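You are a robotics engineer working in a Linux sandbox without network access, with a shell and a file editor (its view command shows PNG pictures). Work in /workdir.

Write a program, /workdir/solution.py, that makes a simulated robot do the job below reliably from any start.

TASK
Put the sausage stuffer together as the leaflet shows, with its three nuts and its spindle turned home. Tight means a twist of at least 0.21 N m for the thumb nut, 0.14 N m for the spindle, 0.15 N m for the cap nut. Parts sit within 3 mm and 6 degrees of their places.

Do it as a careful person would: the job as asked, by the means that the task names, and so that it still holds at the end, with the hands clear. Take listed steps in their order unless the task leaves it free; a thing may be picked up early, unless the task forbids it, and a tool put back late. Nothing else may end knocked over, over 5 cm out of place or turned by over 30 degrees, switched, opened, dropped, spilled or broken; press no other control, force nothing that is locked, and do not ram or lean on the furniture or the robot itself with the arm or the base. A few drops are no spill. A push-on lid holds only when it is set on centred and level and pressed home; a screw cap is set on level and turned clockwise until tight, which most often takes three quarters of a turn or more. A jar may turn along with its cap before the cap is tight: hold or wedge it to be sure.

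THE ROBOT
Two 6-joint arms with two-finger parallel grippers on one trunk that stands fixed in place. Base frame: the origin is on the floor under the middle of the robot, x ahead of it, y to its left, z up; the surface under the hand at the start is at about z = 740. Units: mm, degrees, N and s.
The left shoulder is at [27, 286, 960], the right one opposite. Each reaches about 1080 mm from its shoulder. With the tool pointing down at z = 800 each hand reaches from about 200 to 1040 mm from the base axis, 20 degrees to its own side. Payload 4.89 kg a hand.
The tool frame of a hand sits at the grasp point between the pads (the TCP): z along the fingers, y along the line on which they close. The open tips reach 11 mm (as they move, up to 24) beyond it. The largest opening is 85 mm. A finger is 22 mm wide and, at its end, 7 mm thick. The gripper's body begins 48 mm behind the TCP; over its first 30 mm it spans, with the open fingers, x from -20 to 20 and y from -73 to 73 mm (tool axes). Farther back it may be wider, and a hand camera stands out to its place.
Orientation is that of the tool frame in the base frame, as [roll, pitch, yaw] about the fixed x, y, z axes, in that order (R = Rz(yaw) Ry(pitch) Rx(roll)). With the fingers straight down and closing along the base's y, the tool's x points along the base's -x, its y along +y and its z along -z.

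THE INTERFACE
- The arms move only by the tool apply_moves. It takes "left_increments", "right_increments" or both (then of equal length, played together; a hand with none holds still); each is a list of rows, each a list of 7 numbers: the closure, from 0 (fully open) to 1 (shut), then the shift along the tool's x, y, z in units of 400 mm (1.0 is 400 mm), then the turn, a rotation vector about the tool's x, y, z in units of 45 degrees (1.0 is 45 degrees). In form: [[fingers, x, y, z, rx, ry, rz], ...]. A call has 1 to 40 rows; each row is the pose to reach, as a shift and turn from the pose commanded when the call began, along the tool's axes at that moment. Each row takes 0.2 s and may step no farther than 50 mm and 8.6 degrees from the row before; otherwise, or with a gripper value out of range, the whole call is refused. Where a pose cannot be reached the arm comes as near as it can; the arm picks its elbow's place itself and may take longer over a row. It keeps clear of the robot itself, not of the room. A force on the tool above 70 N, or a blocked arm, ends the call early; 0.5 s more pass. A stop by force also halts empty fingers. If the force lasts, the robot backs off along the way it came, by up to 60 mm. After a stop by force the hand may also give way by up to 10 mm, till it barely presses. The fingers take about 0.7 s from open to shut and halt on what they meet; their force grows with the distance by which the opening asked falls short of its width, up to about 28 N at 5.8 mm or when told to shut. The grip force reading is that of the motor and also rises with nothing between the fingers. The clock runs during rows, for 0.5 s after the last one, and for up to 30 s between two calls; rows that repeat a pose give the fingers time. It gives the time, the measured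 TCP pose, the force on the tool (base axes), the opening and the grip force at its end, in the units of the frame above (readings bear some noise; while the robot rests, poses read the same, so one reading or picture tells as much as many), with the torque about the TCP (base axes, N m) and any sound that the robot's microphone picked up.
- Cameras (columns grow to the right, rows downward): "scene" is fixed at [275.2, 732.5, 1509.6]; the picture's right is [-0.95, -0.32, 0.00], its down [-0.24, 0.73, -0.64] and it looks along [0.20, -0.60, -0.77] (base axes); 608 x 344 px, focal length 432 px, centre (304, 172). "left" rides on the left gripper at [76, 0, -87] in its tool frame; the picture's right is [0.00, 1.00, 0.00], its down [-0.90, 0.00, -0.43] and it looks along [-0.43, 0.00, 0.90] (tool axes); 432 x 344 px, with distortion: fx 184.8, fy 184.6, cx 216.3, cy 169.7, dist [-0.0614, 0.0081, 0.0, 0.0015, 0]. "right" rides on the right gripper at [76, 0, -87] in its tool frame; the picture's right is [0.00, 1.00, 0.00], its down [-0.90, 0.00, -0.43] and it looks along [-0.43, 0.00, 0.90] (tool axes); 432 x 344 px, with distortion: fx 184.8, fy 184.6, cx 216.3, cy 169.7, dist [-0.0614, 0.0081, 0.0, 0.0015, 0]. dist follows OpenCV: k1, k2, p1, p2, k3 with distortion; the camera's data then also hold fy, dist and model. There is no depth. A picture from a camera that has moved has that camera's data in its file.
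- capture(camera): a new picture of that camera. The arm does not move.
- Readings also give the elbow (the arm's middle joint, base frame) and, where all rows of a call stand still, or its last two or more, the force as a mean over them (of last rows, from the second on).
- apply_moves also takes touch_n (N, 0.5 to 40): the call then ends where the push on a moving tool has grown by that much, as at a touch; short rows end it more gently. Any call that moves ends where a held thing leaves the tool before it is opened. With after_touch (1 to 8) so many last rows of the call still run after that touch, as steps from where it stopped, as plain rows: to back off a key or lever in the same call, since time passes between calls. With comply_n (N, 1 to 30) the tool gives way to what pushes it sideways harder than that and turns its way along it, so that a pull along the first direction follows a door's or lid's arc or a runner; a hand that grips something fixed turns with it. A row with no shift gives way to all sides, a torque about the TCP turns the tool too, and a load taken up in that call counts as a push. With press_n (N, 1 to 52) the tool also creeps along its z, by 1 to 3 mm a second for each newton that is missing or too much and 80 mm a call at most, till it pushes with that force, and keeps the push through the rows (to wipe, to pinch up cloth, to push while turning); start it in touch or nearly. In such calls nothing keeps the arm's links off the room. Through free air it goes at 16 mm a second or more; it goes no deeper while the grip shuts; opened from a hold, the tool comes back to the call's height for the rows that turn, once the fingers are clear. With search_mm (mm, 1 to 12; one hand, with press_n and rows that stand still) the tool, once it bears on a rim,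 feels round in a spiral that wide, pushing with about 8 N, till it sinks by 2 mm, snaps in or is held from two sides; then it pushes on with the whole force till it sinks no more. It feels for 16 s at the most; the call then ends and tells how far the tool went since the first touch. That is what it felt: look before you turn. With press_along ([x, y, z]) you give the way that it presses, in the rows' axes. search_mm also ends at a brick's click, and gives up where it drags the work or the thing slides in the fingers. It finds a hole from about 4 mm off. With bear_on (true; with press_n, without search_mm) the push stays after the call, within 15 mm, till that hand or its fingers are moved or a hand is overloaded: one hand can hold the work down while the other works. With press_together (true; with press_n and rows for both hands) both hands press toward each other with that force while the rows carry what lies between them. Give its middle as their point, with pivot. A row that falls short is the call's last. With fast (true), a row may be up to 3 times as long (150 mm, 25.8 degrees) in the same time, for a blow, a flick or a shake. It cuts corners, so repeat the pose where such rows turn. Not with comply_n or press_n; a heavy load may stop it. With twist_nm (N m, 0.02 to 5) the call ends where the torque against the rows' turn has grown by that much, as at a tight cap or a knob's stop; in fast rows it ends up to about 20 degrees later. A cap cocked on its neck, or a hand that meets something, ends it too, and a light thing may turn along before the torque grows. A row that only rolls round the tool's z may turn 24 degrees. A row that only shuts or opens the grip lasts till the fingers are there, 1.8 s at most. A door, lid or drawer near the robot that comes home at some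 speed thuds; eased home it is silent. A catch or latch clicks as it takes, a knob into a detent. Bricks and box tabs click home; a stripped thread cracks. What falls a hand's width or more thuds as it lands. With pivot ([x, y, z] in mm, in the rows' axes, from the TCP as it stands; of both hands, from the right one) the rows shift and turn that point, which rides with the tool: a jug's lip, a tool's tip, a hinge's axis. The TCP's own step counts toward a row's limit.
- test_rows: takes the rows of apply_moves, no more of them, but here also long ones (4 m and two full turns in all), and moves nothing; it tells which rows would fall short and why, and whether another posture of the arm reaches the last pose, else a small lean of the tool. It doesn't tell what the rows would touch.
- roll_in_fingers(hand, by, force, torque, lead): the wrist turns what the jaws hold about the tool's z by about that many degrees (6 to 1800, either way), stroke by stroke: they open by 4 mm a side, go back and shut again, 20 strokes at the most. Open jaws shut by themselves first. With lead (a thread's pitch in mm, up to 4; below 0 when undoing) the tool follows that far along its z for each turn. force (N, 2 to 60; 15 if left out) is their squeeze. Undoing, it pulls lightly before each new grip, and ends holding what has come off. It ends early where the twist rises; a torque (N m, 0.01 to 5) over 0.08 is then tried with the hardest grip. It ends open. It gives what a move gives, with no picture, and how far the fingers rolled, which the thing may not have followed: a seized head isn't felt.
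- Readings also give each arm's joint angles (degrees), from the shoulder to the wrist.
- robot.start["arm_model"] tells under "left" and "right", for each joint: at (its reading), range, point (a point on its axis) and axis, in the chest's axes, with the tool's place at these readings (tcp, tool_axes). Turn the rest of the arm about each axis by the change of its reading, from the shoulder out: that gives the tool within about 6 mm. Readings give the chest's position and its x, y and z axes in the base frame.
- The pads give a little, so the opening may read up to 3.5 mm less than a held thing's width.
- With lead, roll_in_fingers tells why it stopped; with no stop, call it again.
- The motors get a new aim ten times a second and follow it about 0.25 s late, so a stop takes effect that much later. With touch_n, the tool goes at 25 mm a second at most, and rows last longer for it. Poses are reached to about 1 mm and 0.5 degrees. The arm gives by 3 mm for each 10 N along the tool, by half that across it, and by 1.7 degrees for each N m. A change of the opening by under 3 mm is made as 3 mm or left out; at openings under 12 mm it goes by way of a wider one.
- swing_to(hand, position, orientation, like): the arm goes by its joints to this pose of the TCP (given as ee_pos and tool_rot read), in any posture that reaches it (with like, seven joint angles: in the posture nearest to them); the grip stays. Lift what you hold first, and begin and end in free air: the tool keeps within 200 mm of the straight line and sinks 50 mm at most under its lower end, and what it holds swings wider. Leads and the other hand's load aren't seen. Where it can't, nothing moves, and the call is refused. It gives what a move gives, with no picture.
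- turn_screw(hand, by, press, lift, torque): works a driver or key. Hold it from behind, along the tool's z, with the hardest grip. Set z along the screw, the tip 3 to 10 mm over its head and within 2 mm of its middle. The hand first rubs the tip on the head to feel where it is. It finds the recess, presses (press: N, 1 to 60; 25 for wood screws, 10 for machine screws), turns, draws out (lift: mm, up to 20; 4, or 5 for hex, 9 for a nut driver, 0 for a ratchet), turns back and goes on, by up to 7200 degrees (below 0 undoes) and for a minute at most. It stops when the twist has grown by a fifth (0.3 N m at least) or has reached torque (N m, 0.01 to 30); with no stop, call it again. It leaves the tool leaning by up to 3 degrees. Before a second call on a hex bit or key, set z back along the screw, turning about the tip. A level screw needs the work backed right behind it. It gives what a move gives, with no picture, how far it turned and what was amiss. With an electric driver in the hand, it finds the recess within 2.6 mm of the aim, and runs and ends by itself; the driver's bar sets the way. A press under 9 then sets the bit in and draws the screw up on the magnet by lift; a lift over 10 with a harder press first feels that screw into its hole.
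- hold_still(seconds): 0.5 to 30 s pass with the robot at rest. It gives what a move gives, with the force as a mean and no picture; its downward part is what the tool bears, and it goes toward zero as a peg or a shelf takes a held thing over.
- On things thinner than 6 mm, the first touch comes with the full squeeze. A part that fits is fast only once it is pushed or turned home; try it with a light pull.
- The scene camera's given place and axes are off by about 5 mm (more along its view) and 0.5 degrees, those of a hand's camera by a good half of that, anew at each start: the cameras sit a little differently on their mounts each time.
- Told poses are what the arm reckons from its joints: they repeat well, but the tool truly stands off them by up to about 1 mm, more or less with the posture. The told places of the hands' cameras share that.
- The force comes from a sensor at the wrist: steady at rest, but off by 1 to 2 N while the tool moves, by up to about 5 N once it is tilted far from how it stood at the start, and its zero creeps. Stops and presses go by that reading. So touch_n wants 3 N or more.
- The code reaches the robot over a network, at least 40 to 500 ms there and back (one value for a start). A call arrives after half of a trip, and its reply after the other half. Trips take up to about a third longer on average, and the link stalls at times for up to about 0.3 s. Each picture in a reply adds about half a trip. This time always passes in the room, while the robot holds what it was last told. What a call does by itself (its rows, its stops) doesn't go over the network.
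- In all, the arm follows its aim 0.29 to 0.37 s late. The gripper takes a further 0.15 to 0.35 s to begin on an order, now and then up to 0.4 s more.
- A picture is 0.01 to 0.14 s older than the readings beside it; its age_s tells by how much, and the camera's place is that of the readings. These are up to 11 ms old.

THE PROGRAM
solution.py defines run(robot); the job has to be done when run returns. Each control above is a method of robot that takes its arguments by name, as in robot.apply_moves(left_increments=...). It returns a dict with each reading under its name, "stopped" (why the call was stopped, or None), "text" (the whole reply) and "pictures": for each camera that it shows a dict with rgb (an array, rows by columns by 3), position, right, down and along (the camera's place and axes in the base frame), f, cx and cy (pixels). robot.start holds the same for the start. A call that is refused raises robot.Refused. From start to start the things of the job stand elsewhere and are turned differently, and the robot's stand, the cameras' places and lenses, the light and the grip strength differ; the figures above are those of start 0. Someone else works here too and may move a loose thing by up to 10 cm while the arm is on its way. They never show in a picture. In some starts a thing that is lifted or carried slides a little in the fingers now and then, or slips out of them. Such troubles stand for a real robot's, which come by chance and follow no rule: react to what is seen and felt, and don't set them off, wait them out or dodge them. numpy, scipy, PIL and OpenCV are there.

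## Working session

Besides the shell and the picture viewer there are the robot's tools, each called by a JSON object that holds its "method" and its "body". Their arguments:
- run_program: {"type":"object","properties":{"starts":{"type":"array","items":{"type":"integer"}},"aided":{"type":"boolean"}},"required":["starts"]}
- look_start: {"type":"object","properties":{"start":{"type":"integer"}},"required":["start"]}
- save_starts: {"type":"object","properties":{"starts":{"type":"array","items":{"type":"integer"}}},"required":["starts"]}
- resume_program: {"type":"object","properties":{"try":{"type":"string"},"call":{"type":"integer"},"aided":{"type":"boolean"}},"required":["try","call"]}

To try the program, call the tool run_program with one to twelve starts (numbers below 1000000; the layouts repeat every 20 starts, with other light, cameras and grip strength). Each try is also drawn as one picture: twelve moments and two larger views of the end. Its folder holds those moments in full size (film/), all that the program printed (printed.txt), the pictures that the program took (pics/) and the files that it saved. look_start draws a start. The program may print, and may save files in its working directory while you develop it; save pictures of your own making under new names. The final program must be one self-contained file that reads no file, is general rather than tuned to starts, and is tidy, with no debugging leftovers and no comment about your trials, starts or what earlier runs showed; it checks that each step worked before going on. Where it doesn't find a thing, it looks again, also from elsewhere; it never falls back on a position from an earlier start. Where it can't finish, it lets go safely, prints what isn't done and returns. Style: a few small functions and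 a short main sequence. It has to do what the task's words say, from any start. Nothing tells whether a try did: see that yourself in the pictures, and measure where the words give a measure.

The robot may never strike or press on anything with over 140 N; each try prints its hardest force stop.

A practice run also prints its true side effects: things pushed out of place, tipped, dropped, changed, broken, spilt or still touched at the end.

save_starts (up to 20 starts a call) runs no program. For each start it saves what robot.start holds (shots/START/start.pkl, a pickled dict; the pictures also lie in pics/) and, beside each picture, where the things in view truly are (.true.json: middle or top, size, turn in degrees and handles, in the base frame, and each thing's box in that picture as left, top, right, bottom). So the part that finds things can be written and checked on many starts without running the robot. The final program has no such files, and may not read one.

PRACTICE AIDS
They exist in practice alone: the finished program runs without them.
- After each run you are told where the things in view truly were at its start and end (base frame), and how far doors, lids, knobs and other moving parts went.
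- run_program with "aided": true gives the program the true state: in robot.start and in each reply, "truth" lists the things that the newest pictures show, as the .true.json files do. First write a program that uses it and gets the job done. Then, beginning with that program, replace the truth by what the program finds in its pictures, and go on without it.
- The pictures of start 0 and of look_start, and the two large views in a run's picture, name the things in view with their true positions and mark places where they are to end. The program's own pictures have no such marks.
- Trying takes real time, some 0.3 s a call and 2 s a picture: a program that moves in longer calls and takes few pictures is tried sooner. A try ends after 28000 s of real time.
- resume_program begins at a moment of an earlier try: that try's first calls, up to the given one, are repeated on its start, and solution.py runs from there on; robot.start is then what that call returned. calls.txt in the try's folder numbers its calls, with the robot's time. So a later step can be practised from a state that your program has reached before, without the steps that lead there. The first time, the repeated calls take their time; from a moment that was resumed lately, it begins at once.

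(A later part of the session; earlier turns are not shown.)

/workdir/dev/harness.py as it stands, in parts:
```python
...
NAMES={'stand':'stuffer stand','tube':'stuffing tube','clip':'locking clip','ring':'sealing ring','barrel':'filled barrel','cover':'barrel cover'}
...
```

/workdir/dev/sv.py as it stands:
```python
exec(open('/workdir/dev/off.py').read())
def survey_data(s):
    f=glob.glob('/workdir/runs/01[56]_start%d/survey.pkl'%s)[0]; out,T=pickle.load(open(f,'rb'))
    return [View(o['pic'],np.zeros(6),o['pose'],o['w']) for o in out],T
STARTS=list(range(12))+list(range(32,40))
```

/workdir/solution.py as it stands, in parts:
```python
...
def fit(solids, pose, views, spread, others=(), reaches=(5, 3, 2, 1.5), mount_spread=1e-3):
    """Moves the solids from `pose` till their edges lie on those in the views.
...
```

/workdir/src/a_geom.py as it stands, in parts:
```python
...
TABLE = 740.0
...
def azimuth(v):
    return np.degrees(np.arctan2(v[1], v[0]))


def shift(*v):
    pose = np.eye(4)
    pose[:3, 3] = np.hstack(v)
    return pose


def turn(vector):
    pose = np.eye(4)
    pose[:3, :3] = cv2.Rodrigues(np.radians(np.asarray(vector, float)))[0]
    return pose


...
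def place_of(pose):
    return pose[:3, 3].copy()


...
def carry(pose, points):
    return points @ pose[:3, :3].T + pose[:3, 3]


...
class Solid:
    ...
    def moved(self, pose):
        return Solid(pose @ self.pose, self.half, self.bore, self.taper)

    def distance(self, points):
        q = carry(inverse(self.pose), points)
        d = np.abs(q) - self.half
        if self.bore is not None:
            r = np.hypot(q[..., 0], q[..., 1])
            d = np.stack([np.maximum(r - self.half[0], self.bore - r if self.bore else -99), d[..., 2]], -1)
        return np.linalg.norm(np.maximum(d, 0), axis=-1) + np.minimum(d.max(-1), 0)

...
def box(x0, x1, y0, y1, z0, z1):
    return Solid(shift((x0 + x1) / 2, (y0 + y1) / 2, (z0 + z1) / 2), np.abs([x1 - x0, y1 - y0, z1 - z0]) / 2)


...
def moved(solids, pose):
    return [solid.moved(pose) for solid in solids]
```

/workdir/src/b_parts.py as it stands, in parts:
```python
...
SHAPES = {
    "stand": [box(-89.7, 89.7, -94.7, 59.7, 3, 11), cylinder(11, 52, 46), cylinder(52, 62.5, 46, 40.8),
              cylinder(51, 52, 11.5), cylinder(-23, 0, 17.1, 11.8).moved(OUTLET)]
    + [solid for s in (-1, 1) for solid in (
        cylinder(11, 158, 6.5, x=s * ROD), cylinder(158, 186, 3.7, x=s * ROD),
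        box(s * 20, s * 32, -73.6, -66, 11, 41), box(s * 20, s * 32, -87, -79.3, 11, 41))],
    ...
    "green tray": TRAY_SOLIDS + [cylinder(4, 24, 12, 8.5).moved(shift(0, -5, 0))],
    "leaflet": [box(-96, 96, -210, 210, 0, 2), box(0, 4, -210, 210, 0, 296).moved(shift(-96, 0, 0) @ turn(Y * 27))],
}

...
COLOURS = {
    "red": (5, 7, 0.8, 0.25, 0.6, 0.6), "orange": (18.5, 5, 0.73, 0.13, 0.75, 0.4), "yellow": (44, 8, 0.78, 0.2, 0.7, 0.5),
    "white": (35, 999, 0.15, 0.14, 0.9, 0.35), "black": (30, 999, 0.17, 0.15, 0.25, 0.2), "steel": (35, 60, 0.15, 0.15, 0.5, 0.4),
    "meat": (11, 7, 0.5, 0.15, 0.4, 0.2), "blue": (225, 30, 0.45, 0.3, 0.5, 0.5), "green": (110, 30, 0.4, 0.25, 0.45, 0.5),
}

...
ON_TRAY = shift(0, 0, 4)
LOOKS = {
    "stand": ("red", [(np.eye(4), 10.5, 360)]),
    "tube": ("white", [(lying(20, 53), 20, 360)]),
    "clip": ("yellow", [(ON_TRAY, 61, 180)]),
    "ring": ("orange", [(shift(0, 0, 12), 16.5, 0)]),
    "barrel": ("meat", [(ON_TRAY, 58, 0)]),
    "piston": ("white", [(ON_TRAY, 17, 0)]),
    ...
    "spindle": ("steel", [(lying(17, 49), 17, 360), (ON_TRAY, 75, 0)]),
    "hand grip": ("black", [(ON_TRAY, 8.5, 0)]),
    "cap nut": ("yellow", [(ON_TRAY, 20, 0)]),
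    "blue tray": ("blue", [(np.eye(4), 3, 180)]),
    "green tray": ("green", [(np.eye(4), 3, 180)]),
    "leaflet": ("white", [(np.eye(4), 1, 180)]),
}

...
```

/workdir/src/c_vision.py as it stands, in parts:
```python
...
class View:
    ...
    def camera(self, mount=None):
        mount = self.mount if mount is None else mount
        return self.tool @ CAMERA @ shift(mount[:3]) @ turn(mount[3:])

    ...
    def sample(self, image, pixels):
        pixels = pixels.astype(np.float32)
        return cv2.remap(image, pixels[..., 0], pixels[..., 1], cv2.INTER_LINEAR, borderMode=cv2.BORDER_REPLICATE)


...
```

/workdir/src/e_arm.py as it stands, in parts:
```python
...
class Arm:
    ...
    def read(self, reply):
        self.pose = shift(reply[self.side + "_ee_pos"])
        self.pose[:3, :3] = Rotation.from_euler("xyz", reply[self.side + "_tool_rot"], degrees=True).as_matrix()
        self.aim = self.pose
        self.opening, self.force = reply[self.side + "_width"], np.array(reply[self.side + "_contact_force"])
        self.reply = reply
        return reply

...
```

```bash
cd /workdir && python3 - <<'P'
p='/workdir/src/b_parts.py'; s=open(p).read()
s=s.replace('''    "leaflet": [box(-96, 96, -210, 210, 0, 2), box(0, 4, -210, 210, 0, 296).moved(shift(-96, 0, 0) @ turn(Y * 27))],\n''','')
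s=s.replace('''    "leaflet": ("white", [(np.eye(4), 1, 180)]),\n''','')
s=s.replace('''"green": (110, 30, 0.4, 0.25, 0.45, 0.5),\n''','''"green": (110, 35, 0.4, 0.28, 0.45, 0.5),\n    "wood": (31, 9, 0.53, 0.16, 0.55, 0.45),\n''')
s=s.replace('(ON_TRAY, 58, 0)','(ON_TRAY, 88, 0)').replace('(ON_TRAY, 8.5, 0)','(ON_TRAY, 14, 0)').replace('(np.eye(4), 3, 180)','(np.eye(4), 12, 180)')
open(p,'w').write(s)
P
cat > src/d_spot.py <<'E'
# ---------------------------------------------------------------- finding things on the table

WORK_AREA = np.array([[140.0, -560.0], [900.0, 780.0]])


def likeness(rgb, *colours):
    """How much each pixel looks like one of the colours, from 0 to 1."""
    usual, stray = np.reshape([COLOURS[colour] for colour in colours], (-1, 1, 1, 3, 2)).transpose(4, 0, 1, 2, 3)
    off = cv2.cvtColor(cv2.GaussianBlur(rgb.astype(np.float32) / 255, (0, 0), 0.6), cv2.COLOR_RGB2HSV) - usual
    off[..., 0] = (off[..., 0] + 180) % 360 - 180
    return (1 / (1 + np.square(np.square(off / stray)))).prod(-1).max(0).astype(np.float32)


def edge_field(image):
    """The edges of a picture as vectors at twice their angle, so that light or dark doesn't count."""
    image = cv2.GaussianBlur(image, (0, 0), 0.8)
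    gx, gy = (np.atleast_3d(cv2.Sobel(image, cv2.CV_32F, *order)) / 8 for order in ((1, 0), (0, 1)))
    field = np.dstack([(gx * gx - gy * gy).sum(2), 2 * (gx * gy).sum(2)])
    return field / (np.linalg.norm(field, axis=2, keepdims=True) + 0.02 ** 2)


def plane(xs, ys, z):
    return np.dstack([*np.meshgrid(xs, ys), np.full((len(ys), len(xs)), z)])


def from_above(views, grid, colour):
    """The views laid together on a level grid: maps of the edges, the colour, and the bare table or tray."""
    maps, weights = 0, 1e-9
    for view in views:
        pixels = view.pixels(grid)
        weight = view.sample(view.free, pixels) * (300 / np.linalg.norm(grid - place_of(view.camera()), axis=-1)) ** 4
        tints = np.dstack([likeness(view.rgb, colour), likeness(view.rgb, "wood", "blue", "green")])
        layers = np.dstack([edge_field(view.sample(view.smooth, pixels)), view.sample(tints, pixels)])
        maps, weights = maps + layers * weight[..., None], weights + weight[..., None]
    return cv2.split((maps / weights).astype(np.float32))


def match(maps, shadow):
    """How well a thing's shadow agrees with the maps, for each place in them."""
    edges = edge_field(shadow * 0.08)
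    around = cv2.dilate(shadow, np.ones((7, 7))) - shadow
    outline = sum(cv2.filter2D(maps[k], -1, edges[..., k]) for k in (0, 1)) / np.linalg.norm(edges, axis=2).sum()
    colour = cv2.filter2D(maps[2], -1, shadow / shadow.sum() - 0.7 * around / around.sum())
    bare = cv2.filter2D(maps[3], -1, around / around.sum())
    return (np.maximum(colour, 0) + 0.1) * (np.maximum(outline, 0) + 0.15) * np.minimum(bare * 2.5, 1)


def spot(name, views, area=WORK_AREA, count=3):
    """Rough poses of a thing by its colour and its outline from above, each with its score."""
    colour, rests = LOOKS[name]
    found = []
    for rest, level, period in rests:
        solids = moved(SHAPES[name], rest)
        radius = max(np.linalg.norm(solid.pose[:2, 3]) + solid.half.max() * 1.2 for solid in solids)
        cell = max(radius / 28, 1.4)
        half = int(radius / cell) + 5
        steps = np.arange(-half, half + 1) * cell
        depth = np.min([solid.distance(plane(steps, steps, z)) for solid in solids for z in np.arange(level, 0, -3)], 0)
        shadow = np.clip(0.5 - np.where(depth < 0, -cell, depth) / cell, 0, 1).astype(np.float32)
        grid = plane(*(np.arange(low, high, cell) for low, high in area.T), TABLE + level)
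        maps, yaws = from_above(views, grid, colour), np.arange(-90, max(period, 5) - 90, 5.0)
        scores = np.array([match(maps, cv2.warpAffine(shadow, cv2.getRotationMatrix2D((half, half), -yaw, 1), shadow.shape)) for yaw in yaws])
        for _ in range(count):
            k, row, column = np.unravel_index(scores.argmax(), scores.shape)
            found.append((float(scores.max()), shift(grid[row, column, :2], TABLE) @ turn(Z * yaws[k]) @ rest))
            alike = np.cos(np.radians(yaws - yaws[k]) * 360 / max(period, 5)) > -0.5
            scores[alike[:, None, None] & (np.linalg.norm(grid - grid[row, column], axis=-1) < radius * 0.7)] = 0
    return sorted(found, key=lambda entry: -entry[0])[:count]


def recognise(name, views, others=(), area=WORK_AREA):
    """The thing's likely poses, fitted to the views, each with how sure it is, the surest first."""
    found = []
    for score, pose in spot(name, views, area):
        tilt = 6 if abs(pose[2, 2]) < 0.5 else 1e-3
        pose, quality = fit(SHAPES[name], pose, views, [6, 6, 3, tilt, tilt, 5], others)
        found.append((quality * score, pose))
    return sorted(found, key=lambda entry: -entry[0])


E
cat > tmp/sp.py <<'P'
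exec(open('/workdir/dev/sv.py').read())
import time
TN={**NAMES,'blue tray':'barrel tray','green tray':'spindle tray'}
def one(s):
    V,T=survey_data(s); out={}
    for VV in (V[:4],V[4:]):
        m=np.zeros(6)
        for v in VV: v.mount=m
        t=T['stuffer stand'][0]; p=shift(*t['centre'][:2],740)@turn(Z*t['yaw'])@shift(0,17.5,0)
        fit(SHAPES['stand'],p,VV,[.5,.5,.3,.001,.001,.5],reaches=(5,4,3,2,1.5),mount_spread=[4,4,6,.3,.3,.3])
    for n in (sys.argv[1].split(',') if len(sys.argv)>1 else LOOKS):
        left=n in('stand','tube','clip','ring','barrel','blue tray'); t0=time.time()
        F=recognise(n,V[:4] if left else V[4:]); tr=T.get(TN.get(n,n))
        if not tr: continue
        row=[]
        for sc,p in F:
            c=carry(p,np.array({'stand':[0,-17.5,0],'tube':[0,0,53],'spindle':[0,0,49]}.get(n,[0,0,0]),float))
            e=min(np.linalg.norm(c[:2]-t['centre'][:2]) for t in tr)
            if n in('stand','tube') or (n=='spindle' and tr[0]['centre'][2]<780):
                a=azimuth(p[:3,0]) if n=='stand' else azimuth(p[:3,2])+90 if n=='tube' else azimuth(p[:3,2])
                d=(a-tr[0]['yaw']+180)%360-180
                if n=='spindle' and e<10: print(s,'spindle',round(sc,2),round(d),np.round(p[:3,2],2),c.round(1),tr[0]['tilt'],tr[0]['centre'])
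                elif abs(d)>10: e+=20
            row.append((sc,e))
        out[n]=(row,time.time()-t0)
    return out
import multiprocessing as mp
cv2.setNumThreads(1)
with mp.Pool(2) as P: R=P.map(one,STARTS)
for n in LOOKS:
    rows=[(s,r[n]) for s,r in zip(STARTS,R) if n in r]
    if not rows: continue
    good=[max([sc for sc,e in r if e<10]+[0]) for s,(r,t) in rows]; bad=[max([sc for sc,e in r if e>=10]+[0]) for s,(r,t) in rows]
    print('%-11s t=%.1f good %.2f/%.2f bad %.2f/%.2f minratio %.2f maxerr %.1f'%(n,np.mean([t for s,(r,t) in rows]),min(good),np.median(good),np.median(bad),max(bad),min(g/(b+1e-9) for g,b in zip(good,bad)),max(r[0][1] for s,(r,t) in rows)),[s for (s,_),g,b in zip(rows,good,bad) if g<=b])
P
time OMP_NUM_THREADS=1 python3 tmp/sp.py
```

```text
3 spindle 0.21 2 [ 0.97  0.23 -0.11] [425.6 -81.6 757.4] 95 [425.0, -81.0, 759.0]
4 spindle 0.2 174 [ 0.73 -0.68  0.03] [ 359.1 -141.7  756.7] 83 [359.0, -142.0, 756.0]
4 spindle 0.11 -5 [-0.75  0.67  0.02] [ 358.4 -144.1  754. ] 83 [359.0, -142.0, 756.0]
5 spindle 0.16 -175 [-1.   -0.08  0.01] [ 589.1 -217.2  753.4] 83 [585.0, -218.0, 756.0]
9 spindle 0.14 175 [ 0.83  0.54 -0.12] [ 524.4 -179.   763.4] 83 [526.0, -178.0, 756.0]
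10 spindle 0.13 180 [ 0.95 -0.31 -0.06] [ 470.8 -162.   762.6] 83 [471.0, -164.0, 756.0]
11 spindle 0.23 -83 [ 0.44 -0.89 -0.1 ] [ 381.8 -209.5  757.6] 93 [384.0, -208.0, 758.0]
11 spindle 0.1 94 [-0.39  0.92  0.04] [ 381.4 -209.2  755.9] 93 [384.0, -208.0, 758.0]
32 spindle 0.18 178 [-0.97  0.09  0.22] [ 397.5 -233.   754.8] 83 [399.0, -230.0, 756.0]
33 spindle 0.15 -40 [-0.72  0.65 -0.24] [ 412.9 -156.4  758.2] 102 [412.0, -157.0, 758.0]
33 spindle 0.09 135 [ 0.66 -0.71  0.26] [ 413.9 -159.   751. ] 102 [412.0, -157.0, 758.0]
38 spindle 0.2 178 [-0.88 -0.47  0.1 ] [ 503.1 -158.7  756.4] 83 [502.0, -157.0, 756.0]
1 spindle 0.17 1 [-1.   -0.08  0.  ] [663.8 -96.1 753.8] 93 [662.0, -95.0, 759.0]
2 spindle 0.18 -130 [-0.64  0.76  0.09] [ 412.2 -254.6  755.7] 83 [412.0, -255.0, 756.0]
6 spindle 0.22 179 [-0.96 -0.25  0.12] [408.7 -81.3 757.6] 83 [409.0, -79.0, 756.0]
7 spindle 0.14 -98 [-0.92  0.39  0.01] [ 508.2 -277.2  751.4] 83 [506.0, -277.0, 756.0]
8 spindle 0.15 179 [-0.81 -0.58  0.1 ] [464.6 -99.6 758.9] 83 [464.0, -97.0, 756.0]
35 spindle 0.2 180 [-0.78 -0.6   0.18] [ 431.9 -235.6  750.7] 83 [433.0, -232.0, 756.0]
35 spindle 0.1 0 [ 0.78  0.62 -0.08] [ 429.4 -231.6  756.6] 83 [433.0, -232.0, 756.0]
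36 spindle 0.15 -100 [ 0.07  0.99 -0.09] [376.3 -55.6 765.4] 83 [378.0, -54.0, 756.0]
36 spindle 0.09 80 [-0.06 -1.    0.04] [375.1 -63.3 764. ] 83 [378.0, -54.0, 756.0]
37 spindle 0.15 -174 [-0.47  0.88  0.07] [ 439.9 -164.5  755.9] 83 [439.0, -164.0, 756.0]
stand       t=2.3 good 0.30/0.44 bad 0.21/0.26 minratio 1.79 maxerr 0.2 []
tube        t=5.9 good 0.35/0.47 bad 0.32/0.46 minratio 0.76 maxerr 21.4 [38]
clip        t=4.3 good 0.17/0.27 bad 0.05/0.12 minratio 2.37 maxerr 4.8 []
ring        t=0.8 good 0.57/0.72 bad 0.04/0.04 minratio 15.30 maxerr 1.8 []
barrel      t=0.9 good 0.26/0.36 bad 0.02/0.04 minratio 9.87 maxerr 5.5 []
piston      t=0.9 good 0.47/0.62 bad 0.05/0.07 minratio 8.36 maxerr 1.6 []
cover       t=0.9 good 0.35/0.55 bad 0.03/0.07 minratio 6.28 maxerr 1.8 []
yoke        t=1.4 good 0.57/0.76 bad 0.11/0.14 minratio 4.58 maxerr 2.8 []
thumb nut   t=1.0 good 0.41/0.63 bad 0.29/0.40 minratio 1.50 maxerr 1.7 []
spindle     t=7.3 good 0.00/0.18 bad 0.16/0.21 minratio 0.00 maxerr 632.0 [2, 7, 10, 33, 34, 37]
hand grip   t=1.0 good 0.13/0.22 bad 0.03/0.06 minratio 2.82 maxerr 2.9 []
cap nut     t=1.0 good 0.39/0.55 bad 0.48/0.71 minratio 0.72 maxerr 270.8 [0, 2, 4, 8, 9, 37, 39]
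blue tray   t=1.3 good 0.30/0.40 bad 0.04/0.08 minratio 5.46 maxerr 3.4 []
green tray  t=0.9 good 0.29/0.36 bad 0.04/0.07 minratio 5.12 maxerr 3.7 []
real	5m38.007s
user	10m9.839s
sys	0m13.374s
```

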